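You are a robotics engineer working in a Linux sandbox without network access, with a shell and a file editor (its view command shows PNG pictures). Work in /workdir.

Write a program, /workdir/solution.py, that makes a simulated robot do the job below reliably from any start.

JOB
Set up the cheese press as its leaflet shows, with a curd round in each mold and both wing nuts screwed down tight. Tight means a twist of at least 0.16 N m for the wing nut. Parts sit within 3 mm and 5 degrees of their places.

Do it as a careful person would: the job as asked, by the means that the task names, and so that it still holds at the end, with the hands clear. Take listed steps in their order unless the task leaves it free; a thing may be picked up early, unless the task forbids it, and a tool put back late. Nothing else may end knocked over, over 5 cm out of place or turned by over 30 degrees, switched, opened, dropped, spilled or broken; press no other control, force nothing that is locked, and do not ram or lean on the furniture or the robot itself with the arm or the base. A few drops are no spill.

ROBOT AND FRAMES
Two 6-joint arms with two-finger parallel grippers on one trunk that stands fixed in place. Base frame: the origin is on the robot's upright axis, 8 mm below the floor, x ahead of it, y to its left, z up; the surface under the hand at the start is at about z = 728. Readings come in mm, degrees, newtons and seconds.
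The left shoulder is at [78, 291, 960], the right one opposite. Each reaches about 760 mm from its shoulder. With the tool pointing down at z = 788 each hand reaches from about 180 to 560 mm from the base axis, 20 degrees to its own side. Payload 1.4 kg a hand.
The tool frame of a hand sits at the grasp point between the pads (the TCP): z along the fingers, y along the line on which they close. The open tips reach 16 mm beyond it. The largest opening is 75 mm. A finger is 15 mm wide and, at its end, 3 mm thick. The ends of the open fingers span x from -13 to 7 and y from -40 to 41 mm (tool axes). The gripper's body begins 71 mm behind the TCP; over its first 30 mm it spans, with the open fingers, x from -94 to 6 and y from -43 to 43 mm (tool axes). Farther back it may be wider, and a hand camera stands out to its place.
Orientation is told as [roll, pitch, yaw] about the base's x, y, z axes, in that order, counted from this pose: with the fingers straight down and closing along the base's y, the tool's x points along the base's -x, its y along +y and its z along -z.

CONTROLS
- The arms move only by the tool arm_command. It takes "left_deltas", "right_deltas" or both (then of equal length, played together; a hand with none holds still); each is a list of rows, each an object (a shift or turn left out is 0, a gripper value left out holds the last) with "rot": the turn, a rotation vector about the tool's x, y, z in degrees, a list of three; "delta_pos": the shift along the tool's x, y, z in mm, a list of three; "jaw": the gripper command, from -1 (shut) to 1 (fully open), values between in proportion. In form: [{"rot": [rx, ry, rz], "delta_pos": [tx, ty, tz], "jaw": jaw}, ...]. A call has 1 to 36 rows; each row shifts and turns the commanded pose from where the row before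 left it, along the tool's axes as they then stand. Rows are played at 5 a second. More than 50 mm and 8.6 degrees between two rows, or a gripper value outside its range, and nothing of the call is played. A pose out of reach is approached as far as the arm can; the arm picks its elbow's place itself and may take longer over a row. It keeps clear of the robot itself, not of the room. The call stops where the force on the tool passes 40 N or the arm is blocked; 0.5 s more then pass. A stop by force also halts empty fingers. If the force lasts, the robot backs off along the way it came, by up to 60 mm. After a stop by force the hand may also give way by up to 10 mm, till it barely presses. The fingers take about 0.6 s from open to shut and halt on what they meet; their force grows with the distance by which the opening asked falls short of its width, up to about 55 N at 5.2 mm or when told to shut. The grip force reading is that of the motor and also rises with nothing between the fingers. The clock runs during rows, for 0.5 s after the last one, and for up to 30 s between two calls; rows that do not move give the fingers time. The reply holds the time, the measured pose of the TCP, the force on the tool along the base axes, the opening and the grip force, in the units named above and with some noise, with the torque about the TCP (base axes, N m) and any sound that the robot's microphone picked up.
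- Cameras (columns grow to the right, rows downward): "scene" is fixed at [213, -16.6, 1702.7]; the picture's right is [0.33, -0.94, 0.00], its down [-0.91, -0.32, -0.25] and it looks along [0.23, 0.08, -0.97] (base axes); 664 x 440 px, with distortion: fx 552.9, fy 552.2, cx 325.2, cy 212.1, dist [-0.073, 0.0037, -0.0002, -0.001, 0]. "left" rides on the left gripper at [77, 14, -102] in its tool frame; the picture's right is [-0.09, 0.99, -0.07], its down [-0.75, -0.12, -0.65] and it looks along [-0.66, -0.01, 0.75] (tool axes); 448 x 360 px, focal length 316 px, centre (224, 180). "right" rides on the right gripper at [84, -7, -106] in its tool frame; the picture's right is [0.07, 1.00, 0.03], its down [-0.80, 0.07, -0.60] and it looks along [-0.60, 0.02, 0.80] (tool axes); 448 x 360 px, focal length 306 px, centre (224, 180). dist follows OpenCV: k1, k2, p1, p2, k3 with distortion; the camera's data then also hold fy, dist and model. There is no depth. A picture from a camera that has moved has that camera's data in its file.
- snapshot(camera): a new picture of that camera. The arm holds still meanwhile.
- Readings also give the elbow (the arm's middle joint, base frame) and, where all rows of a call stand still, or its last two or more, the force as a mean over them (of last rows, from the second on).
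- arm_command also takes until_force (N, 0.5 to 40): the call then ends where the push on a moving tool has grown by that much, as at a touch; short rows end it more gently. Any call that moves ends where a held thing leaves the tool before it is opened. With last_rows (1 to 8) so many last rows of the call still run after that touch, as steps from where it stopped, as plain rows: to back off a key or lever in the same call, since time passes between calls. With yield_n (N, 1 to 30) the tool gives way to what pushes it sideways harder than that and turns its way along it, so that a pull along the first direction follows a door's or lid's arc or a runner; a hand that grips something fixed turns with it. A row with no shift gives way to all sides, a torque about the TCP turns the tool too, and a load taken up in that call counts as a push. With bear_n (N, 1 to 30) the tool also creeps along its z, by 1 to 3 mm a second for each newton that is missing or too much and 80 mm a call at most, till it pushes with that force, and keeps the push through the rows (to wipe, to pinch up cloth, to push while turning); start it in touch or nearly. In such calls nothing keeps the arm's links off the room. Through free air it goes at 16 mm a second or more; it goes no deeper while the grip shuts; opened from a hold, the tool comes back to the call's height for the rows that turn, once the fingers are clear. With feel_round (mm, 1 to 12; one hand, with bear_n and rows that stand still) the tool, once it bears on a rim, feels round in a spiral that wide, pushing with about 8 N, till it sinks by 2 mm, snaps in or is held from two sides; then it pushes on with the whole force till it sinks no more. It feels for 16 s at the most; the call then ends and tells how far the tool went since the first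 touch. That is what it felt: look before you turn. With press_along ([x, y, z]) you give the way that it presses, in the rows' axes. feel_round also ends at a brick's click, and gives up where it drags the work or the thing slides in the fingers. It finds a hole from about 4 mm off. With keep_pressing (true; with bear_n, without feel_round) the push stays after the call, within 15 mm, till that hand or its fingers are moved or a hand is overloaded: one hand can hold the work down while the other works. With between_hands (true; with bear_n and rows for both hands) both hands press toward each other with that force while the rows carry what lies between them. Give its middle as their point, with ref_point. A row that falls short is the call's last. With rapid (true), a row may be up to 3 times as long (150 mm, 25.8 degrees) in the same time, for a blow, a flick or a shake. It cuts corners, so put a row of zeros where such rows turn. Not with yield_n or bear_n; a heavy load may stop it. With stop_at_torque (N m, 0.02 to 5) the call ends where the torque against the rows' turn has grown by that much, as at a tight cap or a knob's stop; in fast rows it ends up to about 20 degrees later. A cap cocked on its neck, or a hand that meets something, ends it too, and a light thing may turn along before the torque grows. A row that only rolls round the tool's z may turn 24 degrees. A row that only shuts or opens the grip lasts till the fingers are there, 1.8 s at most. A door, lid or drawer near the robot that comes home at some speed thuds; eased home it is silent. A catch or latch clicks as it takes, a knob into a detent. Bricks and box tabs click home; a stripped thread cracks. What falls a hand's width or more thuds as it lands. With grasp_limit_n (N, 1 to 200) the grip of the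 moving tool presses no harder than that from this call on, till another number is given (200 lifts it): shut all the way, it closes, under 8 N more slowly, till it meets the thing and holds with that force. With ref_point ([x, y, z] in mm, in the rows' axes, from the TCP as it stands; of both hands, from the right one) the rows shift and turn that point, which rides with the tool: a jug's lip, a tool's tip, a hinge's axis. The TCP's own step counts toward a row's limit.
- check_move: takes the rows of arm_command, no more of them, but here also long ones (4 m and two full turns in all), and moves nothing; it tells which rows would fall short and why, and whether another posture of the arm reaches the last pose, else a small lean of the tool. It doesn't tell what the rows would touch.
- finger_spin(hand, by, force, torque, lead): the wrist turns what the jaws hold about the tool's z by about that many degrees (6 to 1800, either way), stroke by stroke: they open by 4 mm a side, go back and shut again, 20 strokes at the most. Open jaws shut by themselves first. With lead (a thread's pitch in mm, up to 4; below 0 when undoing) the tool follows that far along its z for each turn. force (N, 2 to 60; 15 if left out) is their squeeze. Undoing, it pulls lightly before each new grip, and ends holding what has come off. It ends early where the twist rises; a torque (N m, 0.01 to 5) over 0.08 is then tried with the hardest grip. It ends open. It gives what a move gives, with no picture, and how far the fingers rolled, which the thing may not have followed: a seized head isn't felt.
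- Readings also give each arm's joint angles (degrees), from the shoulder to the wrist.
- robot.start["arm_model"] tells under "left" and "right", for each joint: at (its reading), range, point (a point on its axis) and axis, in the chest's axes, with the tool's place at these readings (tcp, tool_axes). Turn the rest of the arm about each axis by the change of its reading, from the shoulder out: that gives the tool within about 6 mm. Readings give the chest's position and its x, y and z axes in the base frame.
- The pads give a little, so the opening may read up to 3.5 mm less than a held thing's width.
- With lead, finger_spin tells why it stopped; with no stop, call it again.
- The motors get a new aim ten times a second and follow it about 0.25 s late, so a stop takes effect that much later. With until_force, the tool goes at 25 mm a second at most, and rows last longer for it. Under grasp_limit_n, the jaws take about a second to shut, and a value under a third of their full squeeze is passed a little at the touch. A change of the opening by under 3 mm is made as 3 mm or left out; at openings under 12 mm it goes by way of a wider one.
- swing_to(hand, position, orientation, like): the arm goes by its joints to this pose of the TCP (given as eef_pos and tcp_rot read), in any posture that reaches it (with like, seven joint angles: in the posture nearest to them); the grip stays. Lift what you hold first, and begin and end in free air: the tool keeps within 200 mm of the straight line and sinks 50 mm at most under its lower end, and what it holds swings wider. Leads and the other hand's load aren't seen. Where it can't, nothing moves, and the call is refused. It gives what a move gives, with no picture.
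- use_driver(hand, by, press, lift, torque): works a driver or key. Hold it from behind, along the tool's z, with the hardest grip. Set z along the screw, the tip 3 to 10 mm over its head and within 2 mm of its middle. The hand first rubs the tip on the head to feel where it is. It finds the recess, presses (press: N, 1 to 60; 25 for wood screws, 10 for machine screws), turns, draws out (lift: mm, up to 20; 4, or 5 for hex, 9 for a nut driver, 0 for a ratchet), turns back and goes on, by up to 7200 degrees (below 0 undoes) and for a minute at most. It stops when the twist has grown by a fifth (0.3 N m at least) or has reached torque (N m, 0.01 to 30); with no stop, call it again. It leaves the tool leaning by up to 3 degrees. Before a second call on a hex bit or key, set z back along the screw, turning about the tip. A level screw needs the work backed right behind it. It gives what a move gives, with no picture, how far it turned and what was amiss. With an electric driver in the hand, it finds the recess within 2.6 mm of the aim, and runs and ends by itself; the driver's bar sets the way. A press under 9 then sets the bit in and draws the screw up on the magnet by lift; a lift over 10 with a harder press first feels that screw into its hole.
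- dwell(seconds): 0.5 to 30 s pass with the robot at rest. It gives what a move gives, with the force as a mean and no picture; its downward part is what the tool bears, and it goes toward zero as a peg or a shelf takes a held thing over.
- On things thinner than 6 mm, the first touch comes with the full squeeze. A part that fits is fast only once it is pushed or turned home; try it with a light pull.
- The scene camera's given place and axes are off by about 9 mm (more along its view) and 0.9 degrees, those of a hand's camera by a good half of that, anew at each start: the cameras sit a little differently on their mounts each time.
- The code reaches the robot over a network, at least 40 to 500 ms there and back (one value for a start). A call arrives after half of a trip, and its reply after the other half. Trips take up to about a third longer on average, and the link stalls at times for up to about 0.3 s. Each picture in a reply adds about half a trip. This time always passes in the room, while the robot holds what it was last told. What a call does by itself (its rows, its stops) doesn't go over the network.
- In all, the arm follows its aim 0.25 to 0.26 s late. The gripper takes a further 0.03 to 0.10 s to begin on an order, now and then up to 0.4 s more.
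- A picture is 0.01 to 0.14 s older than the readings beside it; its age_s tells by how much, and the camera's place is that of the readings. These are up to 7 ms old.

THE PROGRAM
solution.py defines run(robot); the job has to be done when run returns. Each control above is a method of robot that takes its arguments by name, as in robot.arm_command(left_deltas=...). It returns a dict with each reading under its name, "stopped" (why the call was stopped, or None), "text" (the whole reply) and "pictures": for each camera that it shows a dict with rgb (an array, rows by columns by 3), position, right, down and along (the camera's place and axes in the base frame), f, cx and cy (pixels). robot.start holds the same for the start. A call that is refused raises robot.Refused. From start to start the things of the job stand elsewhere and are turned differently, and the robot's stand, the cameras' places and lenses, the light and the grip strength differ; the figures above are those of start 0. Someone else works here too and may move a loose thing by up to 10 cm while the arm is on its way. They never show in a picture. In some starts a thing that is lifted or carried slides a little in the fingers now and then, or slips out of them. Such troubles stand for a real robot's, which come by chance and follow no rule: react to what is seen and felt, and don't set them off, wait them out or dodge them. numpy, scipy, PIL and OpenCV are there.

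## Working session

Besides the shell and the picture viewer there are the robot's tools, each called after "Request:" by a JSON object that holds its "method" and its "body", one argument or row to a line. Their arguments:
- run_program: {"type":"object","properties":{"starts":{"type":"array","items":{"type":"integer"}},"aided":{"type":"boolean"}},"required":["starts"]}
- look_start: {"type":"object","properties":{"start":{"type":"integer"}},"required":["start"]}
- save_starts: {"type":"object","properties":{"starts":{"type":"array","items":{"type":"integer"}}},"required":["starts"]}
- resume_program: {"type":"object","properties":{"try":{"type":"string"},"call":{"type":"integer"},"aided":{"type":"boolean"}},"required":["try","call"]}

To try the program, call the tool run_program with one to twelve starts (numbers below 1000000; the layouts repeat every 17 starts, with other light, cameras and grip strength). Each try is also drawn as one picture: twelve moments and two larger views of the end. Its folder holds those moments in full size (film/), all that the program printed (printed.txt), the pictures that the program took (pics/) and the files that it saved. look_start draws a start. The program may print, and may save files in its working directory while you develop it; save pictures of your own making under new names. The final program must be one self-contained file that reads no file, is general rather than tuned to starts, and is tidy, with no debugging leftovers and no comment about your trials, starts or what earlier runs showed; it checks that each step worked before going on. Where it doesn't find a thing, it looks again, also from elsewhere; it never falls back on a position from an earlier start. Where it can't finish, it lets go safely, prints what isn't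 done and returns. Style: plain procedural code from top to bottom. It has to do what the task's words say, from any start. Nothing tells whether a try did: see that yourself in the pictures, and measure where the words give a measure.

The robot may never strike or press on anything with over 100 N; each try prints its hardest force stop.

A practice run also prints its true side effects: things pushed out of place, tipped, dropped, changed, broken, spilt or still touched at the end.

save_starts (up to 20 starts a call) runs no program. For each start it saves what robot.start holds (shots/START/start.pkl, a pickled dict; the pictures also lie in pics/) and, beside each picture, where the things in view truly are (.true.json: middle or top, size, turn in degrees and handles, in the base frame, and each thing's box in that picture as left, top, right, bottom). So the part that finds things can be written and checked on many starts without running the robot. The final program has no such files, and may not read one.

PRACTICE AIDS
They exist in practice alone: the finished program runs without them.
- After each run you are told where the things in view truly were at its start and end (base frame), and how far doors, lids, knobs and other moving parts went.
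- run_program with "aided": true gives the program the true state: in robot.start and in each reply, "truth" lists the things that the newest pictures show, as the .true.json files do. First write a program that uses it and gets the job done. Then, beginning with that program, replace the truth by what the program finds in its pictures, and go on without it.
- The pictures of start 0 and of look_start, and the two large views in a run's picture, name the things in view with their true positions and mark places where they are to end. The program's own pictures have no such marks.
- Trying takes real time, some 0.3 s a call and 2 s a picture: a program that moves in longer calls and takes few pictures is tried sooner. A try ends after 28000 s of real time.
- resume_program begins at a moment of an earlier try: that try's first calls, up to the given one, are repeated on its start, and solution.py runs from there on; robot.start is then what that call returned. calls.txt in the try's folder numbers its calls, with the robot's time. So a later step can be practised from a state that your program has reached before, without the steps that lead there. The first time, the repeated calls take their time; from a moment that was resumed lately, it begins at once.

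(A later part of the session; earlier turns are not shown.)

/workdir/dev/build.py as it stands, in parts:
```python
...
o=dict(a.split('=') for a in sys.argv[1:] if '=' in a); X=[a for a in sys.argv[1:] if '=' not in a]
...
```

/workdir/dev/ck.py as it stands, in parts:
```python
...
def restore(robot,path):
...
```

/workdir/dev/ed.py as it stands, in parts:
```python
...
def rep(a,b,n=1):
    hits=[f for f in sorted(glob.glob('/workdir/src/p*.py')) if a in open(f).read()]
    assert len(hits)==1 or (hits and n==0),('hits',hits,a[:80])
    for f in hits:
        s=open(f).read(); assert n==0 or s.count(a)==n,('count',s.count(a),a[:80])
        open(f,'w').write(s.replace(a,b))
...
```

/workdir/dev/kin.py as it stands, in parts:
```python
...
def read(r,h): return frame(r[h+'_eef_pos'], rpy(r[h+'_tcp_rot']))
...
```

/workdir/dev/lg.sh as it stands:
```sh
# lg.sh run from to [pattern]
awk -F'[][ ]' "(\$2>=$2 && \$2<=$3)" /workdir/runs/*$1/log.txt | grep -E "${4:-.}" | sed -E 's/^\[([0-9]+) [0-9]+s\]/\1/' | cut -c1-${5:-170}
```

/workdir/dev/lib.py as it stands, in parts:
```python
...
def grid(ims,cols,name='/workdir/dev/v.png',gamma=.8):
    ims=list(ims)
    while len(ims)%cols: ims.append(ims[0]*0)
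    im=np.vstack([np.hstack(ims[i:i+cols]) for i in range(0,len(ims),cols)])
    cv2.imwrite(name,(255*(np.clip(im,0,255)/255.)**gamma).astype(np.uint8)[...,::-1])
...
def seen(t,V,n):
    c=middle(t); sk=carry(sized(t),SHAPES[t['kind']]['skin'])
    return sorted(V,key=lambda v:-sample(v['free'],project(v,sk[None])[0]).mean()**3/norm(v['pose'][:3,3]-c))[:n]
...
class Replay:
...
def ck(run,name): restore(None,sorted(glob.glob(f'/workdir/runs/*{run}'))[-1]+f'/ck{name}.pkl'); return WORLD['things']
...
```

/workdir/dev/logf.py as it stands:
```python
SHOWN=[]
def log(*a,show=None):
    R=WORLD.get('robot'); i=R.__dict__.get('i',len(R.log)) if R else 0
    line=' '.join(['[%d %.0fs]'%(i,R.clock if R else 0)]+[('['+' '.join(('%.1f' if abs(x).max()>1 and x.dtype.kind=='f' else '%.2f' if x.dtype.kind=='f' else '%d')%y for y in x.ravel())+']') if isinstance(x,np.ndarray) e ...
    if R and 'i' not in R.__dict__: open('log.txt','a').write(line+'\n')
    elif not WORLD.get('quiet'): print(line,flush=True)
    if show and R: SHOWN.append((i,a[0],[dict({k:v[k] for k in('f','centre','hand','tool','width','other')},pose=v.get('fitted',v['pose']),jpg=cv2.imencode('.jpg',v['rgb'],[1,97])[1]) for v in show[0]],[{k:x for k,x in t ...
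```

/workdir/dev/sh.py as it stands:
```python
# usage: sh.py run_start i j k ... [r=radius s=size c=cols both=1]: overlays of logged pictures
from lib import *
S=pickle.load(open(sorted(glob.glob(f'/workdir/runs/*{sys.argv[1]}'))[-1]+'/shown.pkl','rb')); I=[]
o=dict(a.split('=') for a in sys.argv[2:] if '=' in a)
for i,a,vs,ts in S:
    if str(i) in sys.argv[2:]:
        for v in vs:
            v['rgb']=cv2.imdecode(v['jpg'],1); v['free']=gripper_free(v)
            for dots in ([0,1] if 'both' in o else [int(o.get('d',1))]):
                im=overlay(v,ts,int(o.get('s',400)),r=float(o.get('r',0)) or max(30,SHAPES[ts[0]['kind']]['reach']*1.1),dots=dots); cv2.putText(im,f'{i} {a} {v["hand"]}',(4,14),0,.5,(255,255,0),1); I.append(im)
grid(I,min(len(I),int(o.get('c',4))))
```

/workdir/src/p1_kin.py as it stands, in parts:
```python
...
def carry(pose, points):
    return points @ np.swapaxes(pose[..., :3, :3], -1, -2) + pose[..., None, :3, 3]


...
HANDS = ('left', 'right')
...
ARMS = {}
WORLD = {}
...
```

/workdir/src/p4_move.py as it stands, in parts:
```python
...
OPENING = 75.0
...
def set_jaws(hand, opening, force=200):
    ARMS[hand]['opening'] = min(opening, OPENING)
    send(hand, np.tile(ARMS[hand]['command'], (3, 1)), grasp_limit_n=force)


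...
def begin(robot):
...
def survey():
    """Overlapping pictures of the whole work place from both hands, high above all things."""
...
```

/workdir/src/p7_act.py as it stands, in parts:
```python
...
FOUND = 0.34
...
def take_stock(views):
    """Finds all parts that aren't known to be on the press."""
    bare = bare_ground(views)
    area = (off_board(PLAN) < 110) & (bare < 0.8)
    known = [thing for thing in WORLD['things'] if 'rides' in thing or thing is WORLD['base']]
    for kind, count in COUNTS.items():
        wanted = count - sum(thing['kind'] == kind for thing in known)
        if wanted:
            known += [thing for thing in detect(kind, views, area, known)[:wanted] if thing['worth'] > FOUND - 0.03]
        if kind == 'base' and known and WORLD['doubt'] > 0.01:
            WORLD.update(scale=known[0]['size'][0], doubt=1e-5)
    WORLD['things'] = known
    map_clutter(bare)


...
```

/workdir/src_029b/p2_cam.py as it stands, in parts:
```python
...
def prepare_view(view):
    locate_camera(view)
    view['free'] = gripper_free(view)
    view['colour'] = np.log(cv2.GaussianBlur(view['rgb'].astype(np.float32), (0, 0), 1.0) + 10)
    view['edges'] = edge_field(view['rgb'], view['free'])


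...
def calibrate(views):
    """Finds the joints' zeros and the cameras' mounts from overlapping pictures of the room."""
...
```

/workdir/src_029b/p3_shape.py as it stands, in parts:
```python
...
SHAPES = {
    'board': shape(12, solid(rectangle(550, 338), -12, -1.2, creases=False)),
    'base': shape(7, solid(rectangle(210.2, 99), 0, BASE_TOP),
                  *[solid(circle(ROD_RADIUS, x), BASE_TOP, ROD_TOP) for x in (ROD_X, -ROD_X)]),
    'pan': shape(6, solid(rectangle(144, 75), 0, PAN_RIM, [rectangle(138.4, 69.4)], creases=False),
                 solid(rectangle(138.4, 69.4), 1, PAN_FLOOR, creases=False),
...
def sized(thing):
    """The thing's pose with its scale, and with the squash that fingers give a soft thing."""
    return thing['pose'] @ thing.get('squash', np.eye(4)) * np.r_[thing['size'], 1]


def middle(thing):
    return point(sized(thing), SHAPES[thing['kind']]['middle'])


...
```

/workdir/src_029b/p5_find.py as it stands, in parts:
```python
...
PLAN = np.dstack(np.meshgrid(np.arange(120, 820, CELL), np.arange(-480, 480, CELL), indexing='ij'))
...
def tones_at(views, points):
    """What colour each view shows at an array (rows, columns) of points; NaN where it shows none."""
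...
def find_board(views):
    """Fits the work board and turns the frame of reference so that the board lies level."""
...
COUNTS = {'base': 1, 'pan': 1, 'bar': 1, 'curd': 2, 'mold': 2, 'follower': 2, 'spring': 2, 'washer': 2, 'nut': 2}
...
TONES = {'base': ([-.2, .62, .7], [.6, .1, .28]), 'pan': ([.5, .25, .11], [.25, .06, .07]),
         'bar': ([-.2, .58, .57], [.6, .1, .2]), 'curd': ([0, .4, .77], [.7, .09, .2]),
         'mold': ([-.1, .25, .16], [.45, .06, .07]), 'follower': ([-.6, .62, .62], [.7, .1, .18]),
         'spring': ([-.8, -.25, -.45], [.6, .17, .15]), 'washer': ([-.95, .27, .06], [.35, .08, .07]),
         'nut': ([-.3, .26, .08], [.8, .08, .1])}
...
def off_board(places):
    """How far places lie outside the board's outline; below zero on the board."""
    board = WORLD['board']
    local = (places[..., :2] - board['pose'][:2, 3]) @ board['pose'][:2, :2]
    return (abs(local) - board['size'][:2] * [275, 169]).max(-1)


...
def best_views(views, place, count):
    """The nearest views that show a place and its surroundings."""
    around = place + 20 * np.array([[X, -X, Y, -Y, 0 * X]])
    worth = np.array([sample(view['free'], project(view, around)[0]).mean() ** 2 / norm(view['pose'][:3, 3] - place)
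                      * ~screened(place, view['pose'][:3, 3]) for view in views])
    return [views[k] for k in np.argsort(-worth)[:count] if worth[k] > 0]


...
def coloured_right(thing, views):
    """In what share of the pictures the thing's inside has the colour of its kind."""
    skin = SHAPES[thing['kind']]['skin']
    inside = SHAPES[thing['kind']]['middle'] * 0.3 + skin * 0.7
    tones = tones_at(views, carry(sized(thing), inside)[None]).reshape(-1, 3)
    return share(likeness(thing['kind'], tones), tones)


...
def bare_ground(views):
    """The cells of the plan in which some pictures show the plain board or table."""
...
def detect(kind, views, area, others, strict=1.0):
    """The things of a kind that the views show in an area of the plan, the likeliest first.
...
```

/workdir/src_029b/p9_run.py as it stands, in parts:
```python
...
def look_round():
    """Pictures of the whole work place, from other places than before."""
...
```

```bash
cd /workdir/dev; sed -n '1,/^def bare_ground/p' ../src/p5_find.py | grep -v "^$" | sed -n '/^TONES\|^def tones_at/,$p' | head -150; grep -n "TONES" -A3 ../src/p5_find.py | head -12; sed -n '/^def ck/,/^def scatter/p' lib.py | head -60
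```

```text
def tones_at(views, points):
    """What colour each view shows at an array (rows, columns) of points; NaN where it shows none."""
    tones = []
    for view in views:
        pixels = project(view, points)[0]
        shown = (sample(view['free'], pixels) > 0.9) & ~screened(points, view['pose'][:3, 3])
        tones.append(np.where(shown[..., None], sample(view['colour'], pixels) @ TONE - ARMS[view['hand']]['cast'], np.nan))
    return np.array(tones)
def share(flags, tones):
    """In what share of the views that show a place the flag is set."""
    return flags.sum(0) / (np.isfinite(tones[..., 0]).sum(0) + 0.5)
def board_guess(views, height):
    tones = tones_at(views, at_height(PLAN, height))
    centre = (abs(PLAN - [450, 0]) < [130, 200]).all(-1)
    usual = np.zeros((len(views), 1, 1, 3))
    for hand in HANDS:
        own = np.array([view['hand'] == hand for view in views])
        seen = tones[own][:, centre].reshape(-1, 3)
        usual[own] = np.median(seen[seen[:, 1] < np.nanmedian(seen[:, 1])], 0)
    like = share(norm((tones - usual) * [0.3, 1, 1], axis=-1) < 0.15, tones) > 0.4
    labels, _ = ndimage.label(ndimage.binary_opening(like, iterations=2))
    cells = PLAN[labels == 1 + np.bincount(labels.ravel())[1:].argmax()]
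    place, sides, angle = cv2.minAreaRect(cells.astype(np.float32))
    board = new_thing('board', frame([*place, height], turn(Z * (angle + 90 * (sides[1] > sides[0])))))
    board['size'] = np.array([(max(sides) + CELL) / 550, (min(sides) + CELL) / 338, 1])
    return board
def find_board(views):
    """Fits the work board and turns the frame of reference so that the board lies level."""
    loose = np.diag(np.square([20, 20, 20, 2, 2, 3, 0.05, 0.05, 0.01]))
    boards = [board_guess(views, TABLE_HEIGHT + rise) for rise in (-15, -5, 5, 15, 25)]
    for board in boards:
        fit([board], [loose], views, (9, 7, 6, 5, 4, 3, 3, 2, 2), 0.5)
    board = WORLD['board'] = max(boards, key=lambda thing: thing['score'])
    place = board['pose'][:3, 3]
    WORLD['level'] = frame(place, turn(np.degrees(cross(board['pose'][:3, 2], Z)))) @ frame(-place)
    board['pose'] = WORLD['level'] @ board['pose']
    for view in views:
        locate_camera(view)
    top = at_height(PLAN, place[2])
    for hand in HANDS:
        tones = tones_at([view for view in views if view['hand'] == hand], top)
        ARMS[hand]['cast'] = np.nanmedian(tones[:, off_board(PLAN) < 0], (0, 1))
BOARD_THICKNESS = 12.0
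COUNTS = {'base': 1, 'pan': 1, 'bar': 1, 'curd': 2, 'mold': 2, 'follower': 2, 'spring': 2, 'washer': 2, 'nut': 2}
# Each kind's tone against the board's, and how far it may differ from that.
TONES = {'base': ([-.2, .62, .7], [.6, .1, .28]), 'pan': ([.5, .25, .11], [.25, .06, .07]),
         'bar': ([-.2, .58, .57], [.6, .1, .2]), 'curd': ([0, .4, .77], [.7, .09, .2]),
         'mold': ([-.1, .25, .16], [.45, .06, .07]), 'follower': ([-.6, .62, .62], [.7, .1, .18]),
         'spring': ([-.8, -.25, -.45], [.6, .17, .15]), 'washer': ([-.95, .27, .06], [.35, .08, .07]),
         'nut': ([-.3, .26, .08], [.8, .08, .1])}
# The ways in which a kind can rest: its rotation, and after what turn about the upright it looks the same.
STANDING, LYING = (np.eye(3), 1), (turn(X * 90), 180)
RESTS = {'base': [(np.eye(3), 180)], 'pan': [(np.eye(3), 180)], 'bar': [(np.eye(3), 180), LYING],
         'curd': [STANDING, LYING], 'mold': [STANDING, LYING], 'spring': [STANDING, LYING],
         'follower': [STANDING, (turn(X * 112), 360)], 'washer': [STANDING],
         'nut': [(np.eye(3), 180), *[(turn(X * 90) @ turn(Z * roll), 360) for roll in (18, -18)]]}
def is_round(kind):
    return RESTS[kind][0] is STANDING
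def off_board(places):
    """How far places lie outside the board's outline; below zero on the board."""
    board = WORLD['board']
    local = (places[..., :2] - board['pose'][:2, 3]) @ board['pose'][:2, :2]
    return (abs(local) - board['size'][:2] * [275, 169]).max(-1)
def ground(places):
    return WORLD['board']['pose'][2, 3] - BOARD_THICKNESS * (off_board(places) > 0)
def likeness(kind, tones):
    usual, spread = TONES[kind]
    return np.nan_to_num(1 / (1 + (norm((tones - usual) / spread, axis=-1) / 2.3) ** 6))
def best_views(views, place, count):
    """The nearest views that show a place and its surroundings."""
    around = place + 20 * np.array([[X, -X, Y, -Y, 0 * X]])
    worth = np.array([sample(view['free'], project(view, around)[0]).mean() ** 2 / norm(view['pose'][:3, 3] - place)
                      * ~screened(place, view['pose'][:3, 3]) for view in views])
    return [views[k] for k in np.argsort(-worth)[:count] if worth[k] > 0]
def edge_maps(view):
    """For eight directions: how clearly an edge of that direction runs near each pixel."""
    if 'bins' not in view:
        field = view['edges'] * view['free'][..., None]
        maps = []
        for angle in np.arange(8) * np.pi / 4:
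            here = np.maximum(field @ np.float32([np.cos(angle), np.sin(angle)]), 0) ** 2
            clear = here / (here + 2) * here / (dot(field, field) + 1e-9)
            maps.append(cv2.GaussianBlur(cv2.dilate(clear, np.ones((3, 3))), (0, 0), 1.0))
        view['bins'] = np.array(maps) - 0.7 * cv2.GaussianBlur(np.mean(maps, 0), (0, 0), 8)
        view['bins'] = np.where(view['free'] > 0, view['bins'], 0.15).astype(np.float16)
    return view['bins']
def match_shifts(thing, shifts, views):
    """How well the thing's edges meet those of the pictures at each of many shifts."""
    number, local, ways = visible_edges(thing, views, ())
    pose, total, count = sized(thing), np.zeros(len(shifts)), 10
    for k, view in enumerate(views):
        own = np.flatnonzero(number == k)
        own = own[::len(own) // 40 + 1]
        rotation, maps = view['pose'][:3, :3], edge_maps(view)
        points = (carry(pose, local[own]) - view['pose'][:3, 3]) @ rotation
        normal = cross(points, ways[own] @ pose[:3, :3].T @ rotation)
        direction = np.round(np.arctan2(normal[:, 1], normal[:, 0]) * 8 / np.pi).astype(int) % 8
        x, y, z = (points.T[:, :, None] + (shifts @ rotation).T[:, None]).astype(np.float32)
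        column = (x / z * view['f'] + view['centre'][0] + 0.5).astype(int).clip(0, maps.shape[2] - 1)
        row = (y / z * view['f'] + view['centre'][1] + 0.5).astype(int).clip(0, maps.shape[1] - 1)
        total += maps[direction[:, None], row, column].sum(0, np.float32)
        count += len(own)
    return total / count
def resting(kind, rotation, place):
    """A thing so turned, with its middle over a place and its lowest point at that place's height."""
    thing = new_thing(kind, frame(rotation=rotation))
    lowest = carry(sized(thing), SHAPES[kind]['skin'])[:, 2].min()
    thing['pose'][:3, 3] = place - [*middle(thing)[:2], lowest]
    return thing
def guesses(kind, cells, views):
    """For each way of resting, the best of some neighbouring cells to put such a thing on."""
    centre = cells.mean(0)
    outward = unit(np.array([*(off_board(centre + np.eye(2)) - off_board(centre)), 0]))
    on_edge = abs(off_board(cells)) < 0.6 * SHAPES[kind]['reach']
    found = []
    for (rotation, period), lean in itertools.product(RESTS[kind], (0, 14, 27)):
        places = at_height(cells, ground(cells))
        if lean:
            places = at_height(cells[on_edge], WORLD['board']['pose'][2, 3] - BOARD_THICKNESS)
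        if not len(places) or (lean and period > 1):
            continue
        for spin in np.arange(0, period, min(360 / SHAPES[kind]['reach'], 18)):
            thing = resting(kind, turn(cross(Z, outward) * lean) @ turn(Z * spin) @ rotation, places.mean(0))
            scores = match_shifts(thing, places - places.mean(0), views)
            thing['pose'][:3, 3] += places[scores.argmax()] - places.mean(0)
            thing['score'] = scores.max()
            found.append(thing)
    return sorted(found, key=lambda thing: -thing['score'])[:3]
def coloured_right(thing, views):
    """In what share of the pictures the thing's inside has the colour of its kind."""
    skin = SHAPES[thing['kind']]['skin']
    inside = SHAPES[thing['kind']]['middle'] * 0.3 + skin * 0.7
    tones = tones_at(views, carry(sized(thing), inside)[None]).reshape(-1, 3)
    return share(likeness(thing['kind'], tones), tones)
def overlap(thing, others):
    skin = carry(sized(thing), SHAPES[thing['kind']]['skin'])
    return any(norm(middle(other) - middle(thing)) < 12 or (distance(other, skin) < 0).mean() > 0.12 for other in others)
def bare_ground(views):
67:TONES = {'base': ([-.2, .62, .7], [.6, .1, .28]), 'pan': ([.5, .25, .11], [.25, .06, .07]),
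68-         'bar': ([-.2, .58, .57], [.6, .1, .2]), 'curd': ([0, .4, .77], [.7, .09, .2]),
69-         'mold': ([-.1, .25, .16], [.45, .06, .07]), 'follower': ([-.6, .62, .62], [.7, .1, .18]),
70-         'spring': ([-.8, -.25, -.45], [.6, .17, .15]), 'washer': ([-.95, .27, .06], [.35, .08, .07]),
--
96:    usual, spread = TONES[kind]
97-    return np.nan_to_num(1 / (1 + (norm((tones - usual) / spread, axis=-1) / 2.3) ** 6))
98-
99-
def ck(run,name): restore(None,sorted(glob.glob(f'/workdir/runs/*{run}'))[-1]+f'/ck{name}.pkl'); return WORLD['things']
def shown(run):
    S=pickle.load(open(sorted(glob.glob(f'/workdir/runs/*{run}'))[-1]+'/shown.pkl','rb')); return S
def revive(v):
    v['rgb']=cv2.imdecode(v['jpg'],1); v['free']=gripper_free(v); v['edges']=edge_field(v['rgb'],v['free']); v['colour']=np.log(cv2.GaussianBlur(v['rgb'].astype(np.float32),(0,0),1.0)+10); return v
def topview(title='',k=.45):
    im=np.zeros(PLAN.shape[:2]+(3,),np.uint8)+90; im[off_board(PLAN)<0]=(60,110,130); im[WORLD['clutter']>0]=(60,40,40); im[PLAN[...,0]<170]//=2
    im=cv2.resize(im[::-1,::-1],None,fx=CELL*k,fy=CELL*k,interpolation=cv2.INTER_NEAREST); H,W=im.shape[:2]
    C=dict(base=(170,110,50),pan=(240,240,240),bar=(220,150,120),curd=(240,220,60),mold=(200,200,200),follower=(130,70,20),spring=(30,30,255),washer=(0,0,0),nut=(255,0,255))
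    for t in WORLD['things']:
        p=(carry(sized(t),SHAPES[t['kind']]['skin'])[:,:2]-PLAN[0,0])*k
        cv2.fillConvexPoly(im,cv2.convexHull(np.c_[W-p[:,1],H-p[:,0]].astype(np.int32)),C[t['kind']])
    cv2.putText(im,str(title),(4,16),0,.5,(255,255,0),1); return im
def replay(run,step,stop=None):
    ck(run,step); R=Replay(run,stop); R.i=WORLD['calls']; R.loose=True; R.k=sum(len(o['pictures']) for n,a,o in R.log[:R.i] if not isinstance(o,str)); WORLD['robot']=R; return R
def view_at(run,i,R=None):
    """view of call number i (1-based), with the state of a restored checkpoint"""
    R=R or Replay(run); k=sum(len(o['pictures']) for n,a,o in R.log[:i-1] if not isinstance(o,str))
    (h,p),=R.log[i-1][2]['pictures'].items(); p=dict(p,rgb=cv2.imread(R.pics[k])[...,::-1].copy())
    rs=[o for n,a,o in R.log[:i] if not isinstance(o,str) and 'left_eef_pos' in o]
    q=read_angles(rs[-1],h); way=np.zeros(6)
    for o in rs[::-1]:
        d=q-read_angles(o,h); way=np.where((way==0)&(abs(d)>.2),np.sign(d),way)
        if way.all(): break
    held={g:ARMS[g]['held'] for g in HANDS}
    for g in HANDS: ARMS[g]['held']=None
    ARMS[h]['way']=way; note(rs[-1])
    for g in HANDS: ARMS[g]['held']=held[g]
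    return make_view(h,p,q,way,ARMS[h]['width'])
def scatter(X,ylim,title='',W=420,H=300):
```

```bash
cd /workdir/dev; cat > t52.py <<'E'
from lib import *
import warnings; warnings.simplefilter('ignore')
def first_views(run):
    R=Replay(run); R.loose=True; begin(R); views=survey(); calibrate(views)
    for v in views: prepare_view(v)
    find_board(views); return views
if __name__=='__main__':
  for run in sys.argv[1:]:
    views=first_views(run); bare=bare_ground(views); area=(off_board(PLAN)<110)&(bare<.8)
    t0=time.time(); take_stock(views); print(run,'%.0f s'%(time.time()-t0),{h:ARMS[h]['cast'] for h in HANDS})
    p=np.array([[[465,-90,735.],[465,-120,735],[470,-60,735]]])
    for h in HANDS:
        T=tones_at([v for v in views if v['hand']==h],p); print(h,np.nanmedian(T,(0,1)),np.nanstd(T,(0,1)))
    for strict in (.4,0):
        t0=time.time(); f=detect('pan',views,area&(off_board(PLAN)<20),WORLD['things'],strict); print(strict,[(middle(t),round(t['worth'],2),round(t['colour'],2)) for t in f[:2]],'%.0f s'%(time.time()-t0))
    grid([v['rgb'] for v in best_views(views,p[0,0],6)],3)
E
python t52.py 033_start146
```

```text
033_start146 54 s {'left': array([ 5.07, -0.06, -0.01]), 'right': array([ 4.81, -0.05, -0.04])}
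left [[0.5  0.06 0.01]
 [0.51 0.06 0.01]
 [0.51 0.06 0.01]] [[0.02 0.02 0.  ]
 [0.01 0.02 0.01]
 [0.01 0.02 0.01]]
right [[0.66 0.14 0.04]
 [0.66 0.12 0.02]
 [0.67 0.13 0.03]] [[0.04 0.02 0.01]
 [0.03 0.02 0.01]
 [0.05 0.02 0.01]]
0.4 [(array([464.14, -90.12, 738.3 ]), np.float64(0.5), np.float64(0.61)), (array([536.18, 201.01, 736.7 ]), np.float64(0.15), np.float64(0.33))] 14 s
0 [(array([464.14, -90.12, 738.3 ]), np.float64(0.5), np.float64(0.61)), (array([536.18, 201.01, 736.7 ]), np.float64(0.15), np.float64(0.33))] 22 s
```

View /workdir/dev/v.png

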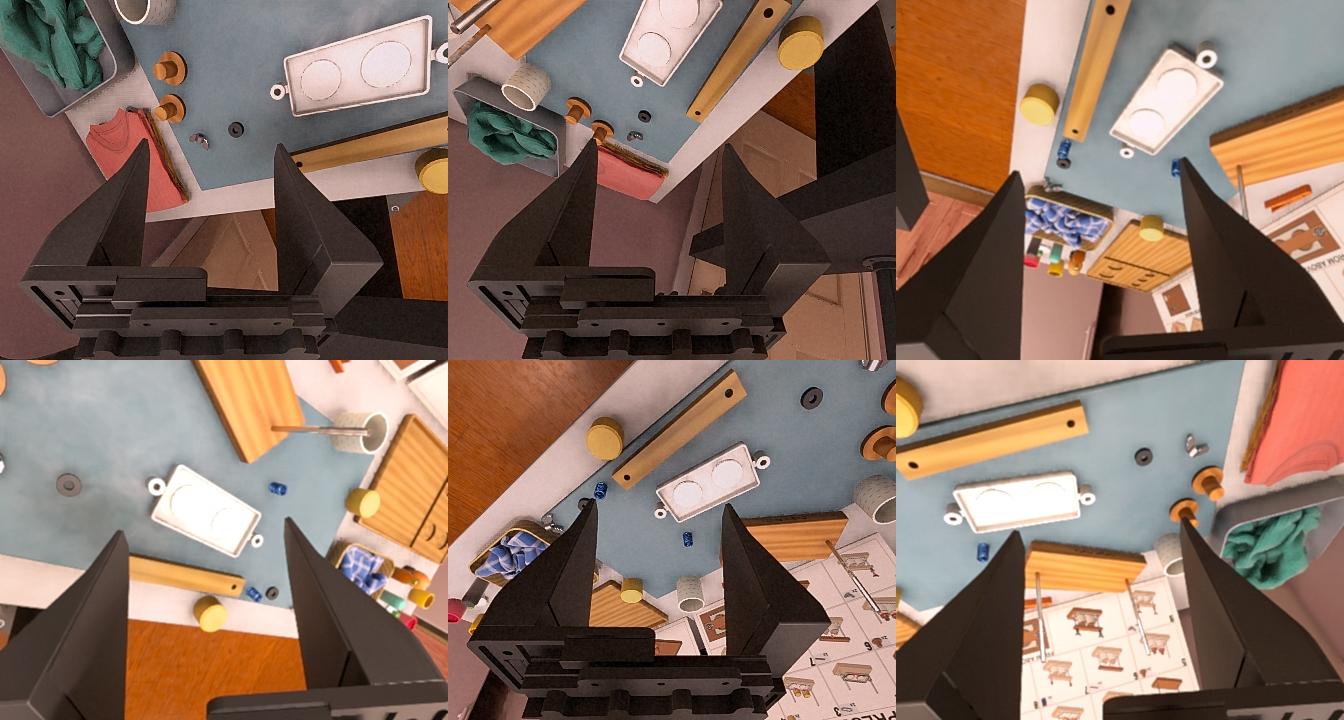

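```bash
cd /workdir/dev; cat > t53.py <<'E'
from lib import *
import warnings; warnings.simplefilter('ignore')
C={k:[] for k in COUNTS}; T={k:[] for k in COUNTS}; seen=set()
for f in sorted(glob.glob('/workdir/runs/*/ck0.pkl'))+sorted(glob.glob('cache/p1??.pkl')):
    n=''.join(c for c in f.split('start')[-1].split('/')[0 if 'start' in f else 1] if c.isdigit())
    if n in seen: continue
    seen.add(n)
    try: restore(None,f)
    except Exception as e: continue
    for t in WORLD['things']:
        if t.get('views') and 'worth' in t:
            sk=SHAPES[t['kind']]; ins=sk['middle']*.3+sk['skin']*.7
            C[t['kind']].append((round(float(coloured_right(t,t['views'])),2),round(float(t['worth']),2),n))
            for h in HANDS:
                V=[v for v in t['views'] if v['hand']==h]
                if V: T[t['kind']].append(np.nanmedian(tones_at(V,carry(sized(t),ins)[None]).reshape(-1,3),0))
print(len(seen))
for k in COUNTS:
    a=np.array(T[k]); print(k,sorted(C[k])[:3],'worth',sorted(c[1] for c in C[k])[:3]); print('    ',np.nanmean(a,0),np.nanstd(a,0),np.nanmin(a,0),np.nanmax(a,0),TONES[k])
E
python t53.py
```

```text
31
base [(0.49, 0.57, '146'), (0.56, 0.57, '147'), (0.58, 0.6, '138')] worth [0.53, 0.57, 0.57]
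     [-0.05  0.54  0.52] [0.09 0.07 0.14] [-0.2   0.31  0.22] [0.15 0.66 0.93] ([-0.2, 0.62, 0.7], [0.6, 0.1, 0.28])
pan [(0.4, 0.59, '102'), (0.92, 0.51, '128'), (0.92, 0.59, '105')] worth [0.48, 0.48, 0.48]
     [0.54 0.24 0.12] [0.12 0.03 0.03] [-0.1   0.18  0.01] [0.77 0.34 0.18] ([0.5, 0.25, 0.11], [0.25, 0.06, 0.07])
bar [(0.86, 0.75, '102'), (0.86, 0.75, '128'), (0.9, 0.72, '122')] worth [0.66, 0.69, 0.7]
     [-0.1   0.56  0.51] [0.12 0.06 0.13] [-0.37  0.44  0.27] [0.12 0.68 0.86] ([-0.2, 0.58, 0.57], [0.6, 0.1, 0.2])
curd [(0.54, 0.66, '128'), (0.62, 0.71, '114'), (0.72, 0.54, '126')] worth [0.47, 0.49, 0.51]
     [0.14 0.38 0.76] [0.21 0.07 0.14] [-0.49  0.2   0.5 ] [0.45 0.59 1.2 ] ([0, 0.4, 0.77], [0.7, 0.09, 0.2])
mold [(0.81, 0.66, '108'), (0.83, 0.55, '109'), (0.87, 0.46, '123')] worth [0.45, 0.46, 0.46]
     [0.05 0.25 0.15] [0.19 0.03 0.03] [-0.43  0.18  0.08] [0.51 0.32 0.26] ([-0.1, 0.25, 0.16], [0.45, 0.06, 0.07])
follower [(0.65, 0.56, '128'), (0.7, 0.6, '107'), (0.73, 0.7, '138')] worth [0.39, 0.44, 0.45]
     [-0.44  0.59  0.62] [0.15 0.06 0.15] [-0.88  0.44  0.31] [-0.07  0.74  0.98] ([-0.6, 0.62, 0.62], [0.7, 0.1, 0.18])
spring [(0.62, 0.52, '105'), (0.64, 0.52, '122'), (0.76, 0.47, '152')] worth [0.46, 0.47, 0.49]
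     [-0.79 -0.25 -0.43] [0.14 0.09 0.05] [-1.04 -0.42 -0.57] [-0.4   0.06 -0.31] ([-0.8, -0.25, -0.45], [0.6, 0.17, 0.15])
washer [(0.65, 0.54, '123'), (0.74, 0.51, '152'), (0.74, 0.54, '106')] worth [0.49, 0.51, 0.54]
     [-0.83  0.25  0.05] [0.2  0.03 0.03] [-1.38  0.18 -0.  ] [-0.47  0.32  0.13] ([-0.95, 0.27, 0.06], [0.35, 0.08, 0.07])
nut [(0.76, 0.42, '116'), (0.76, 0.49, '126'), (0.8, 0.47, '136')] worth [0.37, 0.38, 0.39]
     [-0.25  0.22  0.07] [0.2  0.04 0.03] [-0.65  0.12  0.02] [0.23 0.34 0.19] ([-0.3, 0.26, 0.08], [0.8, 0.08, 0.1])
```

```bash
cd /workdir/dev; cat > e.py <<'E'
from ed import *
import re
s=open('/workdir/src/p5_find.py').read()
a=s.index("TONES = {"); b=s.index("# The ways in which a kind can rest")
s=s[:a]+"""TONES = {'base': ([-.1, .55, .58], [.6, .12, .28]), 'pan': ([.55, .2, .1], [.25, .09, .08]),
         'bar': ([-.15, .56, .54], [.6, .11, .22]), 'curd': ([.1, .38, .77], [.7, .11, .22]),
         'mold': ([0, .25, .15], [.45, .07, .08]), 'follower': ([-.5, .6, .62], [.7, .11, .22]),
         'spring': ([-.8, -.25, -.45], [.6, .17, .15]), 'washer': ([-.9, .25, .05], [.38, .08, .07]),
         'nut': ([-.3, .24, .07], [.8, .08, .1])}
"""+s[b:]
open('/workdir/src/p5_find.py','w').write(s)
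rep('''        wanted = count - sum(thing['kind'] == kind for thing in known)
        if wanted:
            known += [thing for thing in detect(kind, views, area, known)[:wanted] if thing['worth'] > FOUND - 0.03]
''','''        for strict in (1, 0.3):
            wanted = count - sum(thing['kind'] == kind for thing in known)
            if wanted:
                known += [thing for thing in detect(kind, views, area, known, strict)[:wanted] if thing['worth'] > FOUND - 0.03]
''')
rep('''    take_stock(views)
    for hand in HANDS:
        set_jaws(hand, OPENING)
''','''    take_stock(views)
    if len(WORLD['things']) < sum(COUNTS.values()):
        take_stock(views + look_round())
    for hand in HANDS:
        set_jaws(hand, OPENING)
''')
E
python e.py; python build.py logf ck x5 rec mis=5 upto=30; cat > t54.py <<'E'
from t52 import *
for run in sys.argv[1:]:
    ck(run,0); old=WORLD['things']; WORLD.clear()
    views=first_views(run); t0=time.time(); take_stock(views)
    new=WORLD['things']
    print(run,len(old),len(new),'%.0fs'%(time.time()-t0),'min %.2f'%min(t['worth'] for t in new),[(t['kind'],middle(t).round(),round(t['worth'],2)) for t in new if not any(o['kind']==t['kind'] and norm(middle(o)-middle(t))<5 for o in old)],flush=True)
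E
(python t54.py 033_start146 033_start147 033_start150 033_start152 032_start136 032_start138 > /tmp/a.txt 2>&1 &) ; bash lg.sh 033_start147 139 200 'take|goal|bias|thread|lower|sight' 200 | head -34; cat t40.py
```

```text
2345 lines
139 take pan [542.1 68.8 739.9] tilt 1 left 57 -13.9 [0.31 0.16 -0.94] 
151 goal left -2.5 [390.2 -21.6 756.3]
158 sight base [1.5 -0.8 2.3] [0.79 0.62] pan [-0.18 0.37 -0.53] [0.15 0.23 0.10] [0.48 0.53] [232 157] 1.002
160 sight base [-0.26 -0.03 0.43] [0.79 0.60 0.69] pan [0.02 0.14 -0.07] [0.22 -0.17 -0.08] [0.48 0.55 0.55] [231 158 226] 1.003
160 bias [-0.34 -0.25 0.49] [0.38 0.12 0.40]
161 lower [-2.1 -0.8 4.5] [-0.14 -0.68 -0.04] lead [1.5 0.5 -2.1] [-6.9 4.6 -2.5]
163 sight base [0.34 0.27 -0.26] [0.72 0.64] pan [-0.17 -0.23 0.20] [-0.26 -0.09 -0.02] [0.50 0.64] [232 148] 1.004
163 thread [-2.5 0.4 20.3] [-3.2 -1.5 22.2]
165 lower [-1.7 -0.0 9.5] [-0.7 -1.1 -0.3] lead [2.5 0.5 -2.1] [4.2 -3.9 2.9]
168 sight base [0.1 -0.5 -1.7] [0.71 0.61] pan [-0.2 0.4 -1.1] [-0.21 0.25 0.31] [0.65 0.66] [233 140] 1.003
168 thread [-0.5 0.5 11.6] [-0.2 -0.3 28.1]
170 lower [0.1 -1.0 2.4] [-0.22 -0.39 -0.19] lead [2.5 1.1 -2.1] [6.1 -4.9 0.5]
172 sight base [0.74 -0.36 0.20] [0.78 0.63] pan [-0.09 0.01 -0.34] [0.00 -0.06 0.00] [0.67 0.55] [233 186] 1.003
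172 thread [0.1 -0.0 -5.5] [0.2 -0.4 10.1]
174 lower [0.0 -2.2 8.0] [-1.0 -0.5 0.2] lead [2.4 2.4 -2.1] [-4.6 3.8 -2.1]
177 sight base [-0.08 -0.14 0.09] [0.72 0.64] pan [-0.25 0.24 -0.08] [-0.02 -0.13 -0.02] [0.65 0.52] [233 189] 1.003
177 thread [0.3 0.7 -6.0] [0.4 -1.2 8.8]
179 lower [-0.0 -2.0 7.9] [-0.87 -0.98 0.44] lead [2.5 3.6 -2.1] [-6.6 6.1 -1.7]
182 sight base [0.21 -0.03 -0.02] [0.80 0.64] pan [-0.07 0.08 -0.08] [-0.03 0.05 0.09] [0.66 0.55] [233 186] 1.003
182 thread [0.3 1.0 -5.0] [0.5 0.3 10.3]
184 lower [0.4 -0.9 7.7] [-0.85 -0.87 0.26] lead [2.2 4.1 -2.1] [-5.9 5.4 -2.1]
187 sight base [-0.23 -0.16 -0.01] [0.71 0.66] pan [0.13 0.07 -0.10] [-0.02 -0.11 -0.11] [0.66 0.55] [232 188] 1.003
187 thread [0.1 0.6 -3.9] [0.2 -0.6 10.1]
189 lower [-0.1 2.8 9.2] [-0.4 -1.1 -0.4] lead [2.2 2.4 -2.1] [3.7 -2.4 1.3]
192 sight base [-0.40 0.38 -0.87] [0.68 0.63] pan [-0.37 0.20 0.22] [0.02 0.28 0.04] [0.67 0.65] [234 146] 1.003
192 thread [-0.9 1.8 11.1] [-0.6 1.2 27.2]
194 lower [-0.4 2.0 10.2] [-0.67 -0.89 -0.11] lead [2.5 1.2 -2.1] [6.9 -4.0 4.7]
197 sight base [0.12 0.21 0.04] [0.75 0.61] pan [-0.36 0.17 0.31] [0.05 0.04 0.02] [0.66 0.67] [234 142] 1.003
197 thread [-0.9 1.1 12.4] [-0.6 0.1 29.6]
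199 lower [0.28 0.03 -0.27] [-0.29 -0.41 -0.34] lead [2.3 1.2 -2.1] [1.3 -1.0 1.4]
# t40.py run from to kind side: true place of the part in the true base frame at each snapshot, beside the log
from lib import *
import re
R=Replay(sys.argv[1]); a,b=int(sys.argv[2]),int(sys.argv[3]); side=float(sys.argv[5])
L={}
for line in open(R.dir+'/log.txt'):
    m=re.match(r'\[(\d+) \d+s\] (settle|catch|thread|MISHAP|SET)(.*)',line)
    if m: L[int(m[1])]=m[2]+m[3][:60]
last=None
for i,(n,k,o) in enumerate(R.log,1):
    if n!='snapshot' and not isinstance(o,str): last=o
    if n=='snapshot' and a<=i<=b and not isinstance(o,str) and (i in L):
        T=o['truth']+R.log[i-2][2].get('truth',[]) if not isinstance(R.log[i-2][2],str) else o['truth']
        B=[t for t in T if NAMES.get(t['name'])=='base']
        if not B: continue
        B=B[0]; s=B['size'][2]/174.5; yaw=B['yaw']%180; Rm=turn(Z*yaw)
        P=[(Rm.T@(np.array(t['centre'])-B['centre'])-[side*ROD_X*B['size'][0]/214.4,0,0],t) for t in T if NAMES.get(t['name'])==sys.argv[4]]
        if not P: continue
        p,t=min(P,key=lambda p:norm(p[0][:2]))
        print(i,'true %.1f %.1f'%tuple(p[:2]),'%.0f'%(t['foot_top_z'][0]-B['foot_top_z'][1]),'yaw',t['yaw'],'tilt',t['tilt'],'base',*map(int,B['centre'][:2]),'|',L.get(i,''))
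```

```bash
cd /workdir/dev; python t40.py 033_start147 160 330 pan 0 | sed 's/thread//' | cut -c1-120 | head -34; python t40.py 033_start147 655 700 pan 0 | cut -c1-120; python sh.py 033_start147 177 182 s=600 r=125 c=2
```

```text
163 true -3.1 -0.5 19 yaw -79.0 tilt 1 base 407 -19 |  [-2.5 0.4 20.3] [-3.2 -1.5 22.2]
168 true 0.0 0.0 10 yaw -79.0 tilt 5 base 407 -19 |  [-0.5 0.5 11.6] [-0.2 -0.3 28.1]
172 true 1.0 -0.2 -9 yaw -80.0 tilt 5 base 407 -19 |  [0.1 -0.0 -5.5] [0.2 -0.4 10.1]
177 true 1.0 -0.2 -9 yaw -79.0 tilt 5 base 407 -19 |  [0.3 0.7 -6.0] [0.4 -1.2 8.8]
182 true 1.2 0.8 -8 yaw -80.0 tilt 5 base 407 -19 |  [0.3 1.0 -5.0] [0.5 0.3 10.3]
187 true 1.0 -0.2 -8 yaw -79.0 tilt 5 base 407 -19 |  [0.1 0.6 -3.9] [0.2 -0.6 10.1]
192 true 0.3 2.0 9 yaw -80.0 tilt 5 base 407 -19 |  [-0.9 1.8 11.1] [-0.6 1.2 27.2]
197 true 0.2 1.0 10 yaw -80.0 tilt 6 base 407 -19 |  [-0.9 1.1 12.4] [-0.6 0.1 29.6]
201 true 1.2 0.8 -11 yaw -80.0 tilt 5 base 407 -19 |  [0.6 0.7 -8.0] [0.9 0.5 7.9]
206 true 1.0 -0.2 -8 yaw -80.0 tilt 5 base 407 -19 |  [-0.1 0.6 -4.6] [0.1 -0.3 10.5]
211 true 0.8 -1.2 -7 yaw -79.0 tilt 5 base 407 -19 |  [-0.0 0.4 -3.3] [0.1 -2.2 10.4]
216 true 1.3 1.8 9 yaw -79.0 tilt 5 base 407 -19 |  [0.4 2.3 11.4] [0.8 1.3 27.4]
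221 true 1.2 0.8 5 yaw -80.0 tilt 6 base 407 -19 |  [0.1 1.3 8.2] [0.6 0.4 24.6]
226 true 2.3 1.6 13 yaw -79.0 tilt 6 base 407 -19 |  [0.8 1.9 15.4] [1.2 0.4 32.4]
231 true 1.3 1.8 11 yaw -80.0 tilt 5 base 407 -19 |  [0.2 2.5 13.1] [0.3 1.4 26.9]
236 true -1.2 -0.8 9 yaw -80.0 tilt 5 base 407 -19 |  [-1.9 -0.4 11.5] [-1.6 -0.7 27.7]
240 true -2.1 -0.6 0 yaw -80.0 tilt 2 base 407 -19 |  [-2.3 -1.0 -0.7] [-2.6 -0.1 10.1]
245 true 3.9 -0.7 12 yaw -79.0 tilt 5 base 407 -19 |  [3.1 0.3 14.8] [3.0 -1.8 27.1]
250 true 3.1 0.5 11 yaw -80.0 tilt 4 base 407 -19 |  [2.6 0.5 13.3] [2.5 0.9 25.2]
255 true -2.0 0.3 10 yaw -79.0 tilt 5 base 407 -19 |  [-2.9 0.8 12.3] [-2.7 -0.4 28.1]
260 true -2.0 0.3 10 yaw -79.0 tilt 4 base 407 -19 |  [-2.2 1.5 12.0] [-2.3 0.2 24.1]
264 true 1.8 -1.3 -8 yaw -80.0 tilt 5 base 407 -19 |  [0.7 -0.8 -4.4] [0.8 -1.1 11.4]
269 true 1.8 -1.3 -5 yaw -80.0 tilt 5 base 407 -19 |  [0.6 -1.0 -2.1] [0.7 -1.3 13.4]
274 true 2.0 -0.3 12 yaw -80.0 tilt 5 base 407 -19 |  [0.8 -0.0 14.4] [1.0 -0.4 30.8]
278 true 2.0 -0.3 -9 yaw -80.0 tilt 6 base 407 -19 |  [1.1 0.4 -5.0] [1.4 0.1 11.2]
283 true -2.0 0.3 0 yaw -79.0 tilt 5 base 408 -19 |  [-2.9 0.6 2.5] [-2.8 -0.7 16.6]
288 true -2.0 0.3 10 yaw -79.0 tilt 5 base 408 -19 |  [-2.9 1.1 12.4] [-2.6 -0.7 28.8]
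293 true 5.3 1.1 12 yaw -80.0 tilt 5 base 408 -19 |  [3.7 1.3 14.0] [3.9 -0.1 30.4]
298 true 5.4 2.1 7 yaw -80.0 tilt 4 base 408 -19 |  [5.3 1.9 9.7] [5.0 0.7 21.1]
302 true 1.0 -0.2 -8 yaw -79.0 tilt 5 base 408 -19 |  [-0.3 0.6 -4.9] [-0.1 -1.4 10.9]
307 true 1.0 -0.2 -7 yaw -79.0 tilt 5 base 408 -19 |  [-0.2 0.3 -3.5] [-0.1 -1.6 9.7]
312 true -0.8 1.2 10 yaw -80.0 tilt 5 base 408 -19 |  [-1.4 0.2 12.6] [-1.1 0.1 28.9]
677 true -0.7 -3.9 17 yaw -79.0 tilt 0 base 408 -19 | thread [-0.2 -6.2 18.7] [-0.1 -3.4 18.4]
681 true -8.6 -8.6 -7 yaw -79.0 tilt 3 base 408 -19 | thread [-7.2 -11.0 -4.1] [-7.4 -8.4 4.3]
685 true 0.2 1.0 -14 yaw -79.0 tilt 5 base 408 -19 | thread [1.7 -1.9 -10.6] [1.2 0.8 3.6]
689 true -1.0 0.2 -13 yaw -80.0 tilt 1 base 408 -19 | thread [-0.5 -1.8 -10.3] [-0.2 -0.7 -10.0]
700 true 0.0 0.0 -150 yaw -80.0 tilt 0 base 408 -19 | SET pan 0 [-0.18 -0.33 -0.29] 1.42 0.60 [0.65 0.59] [166 315]
```

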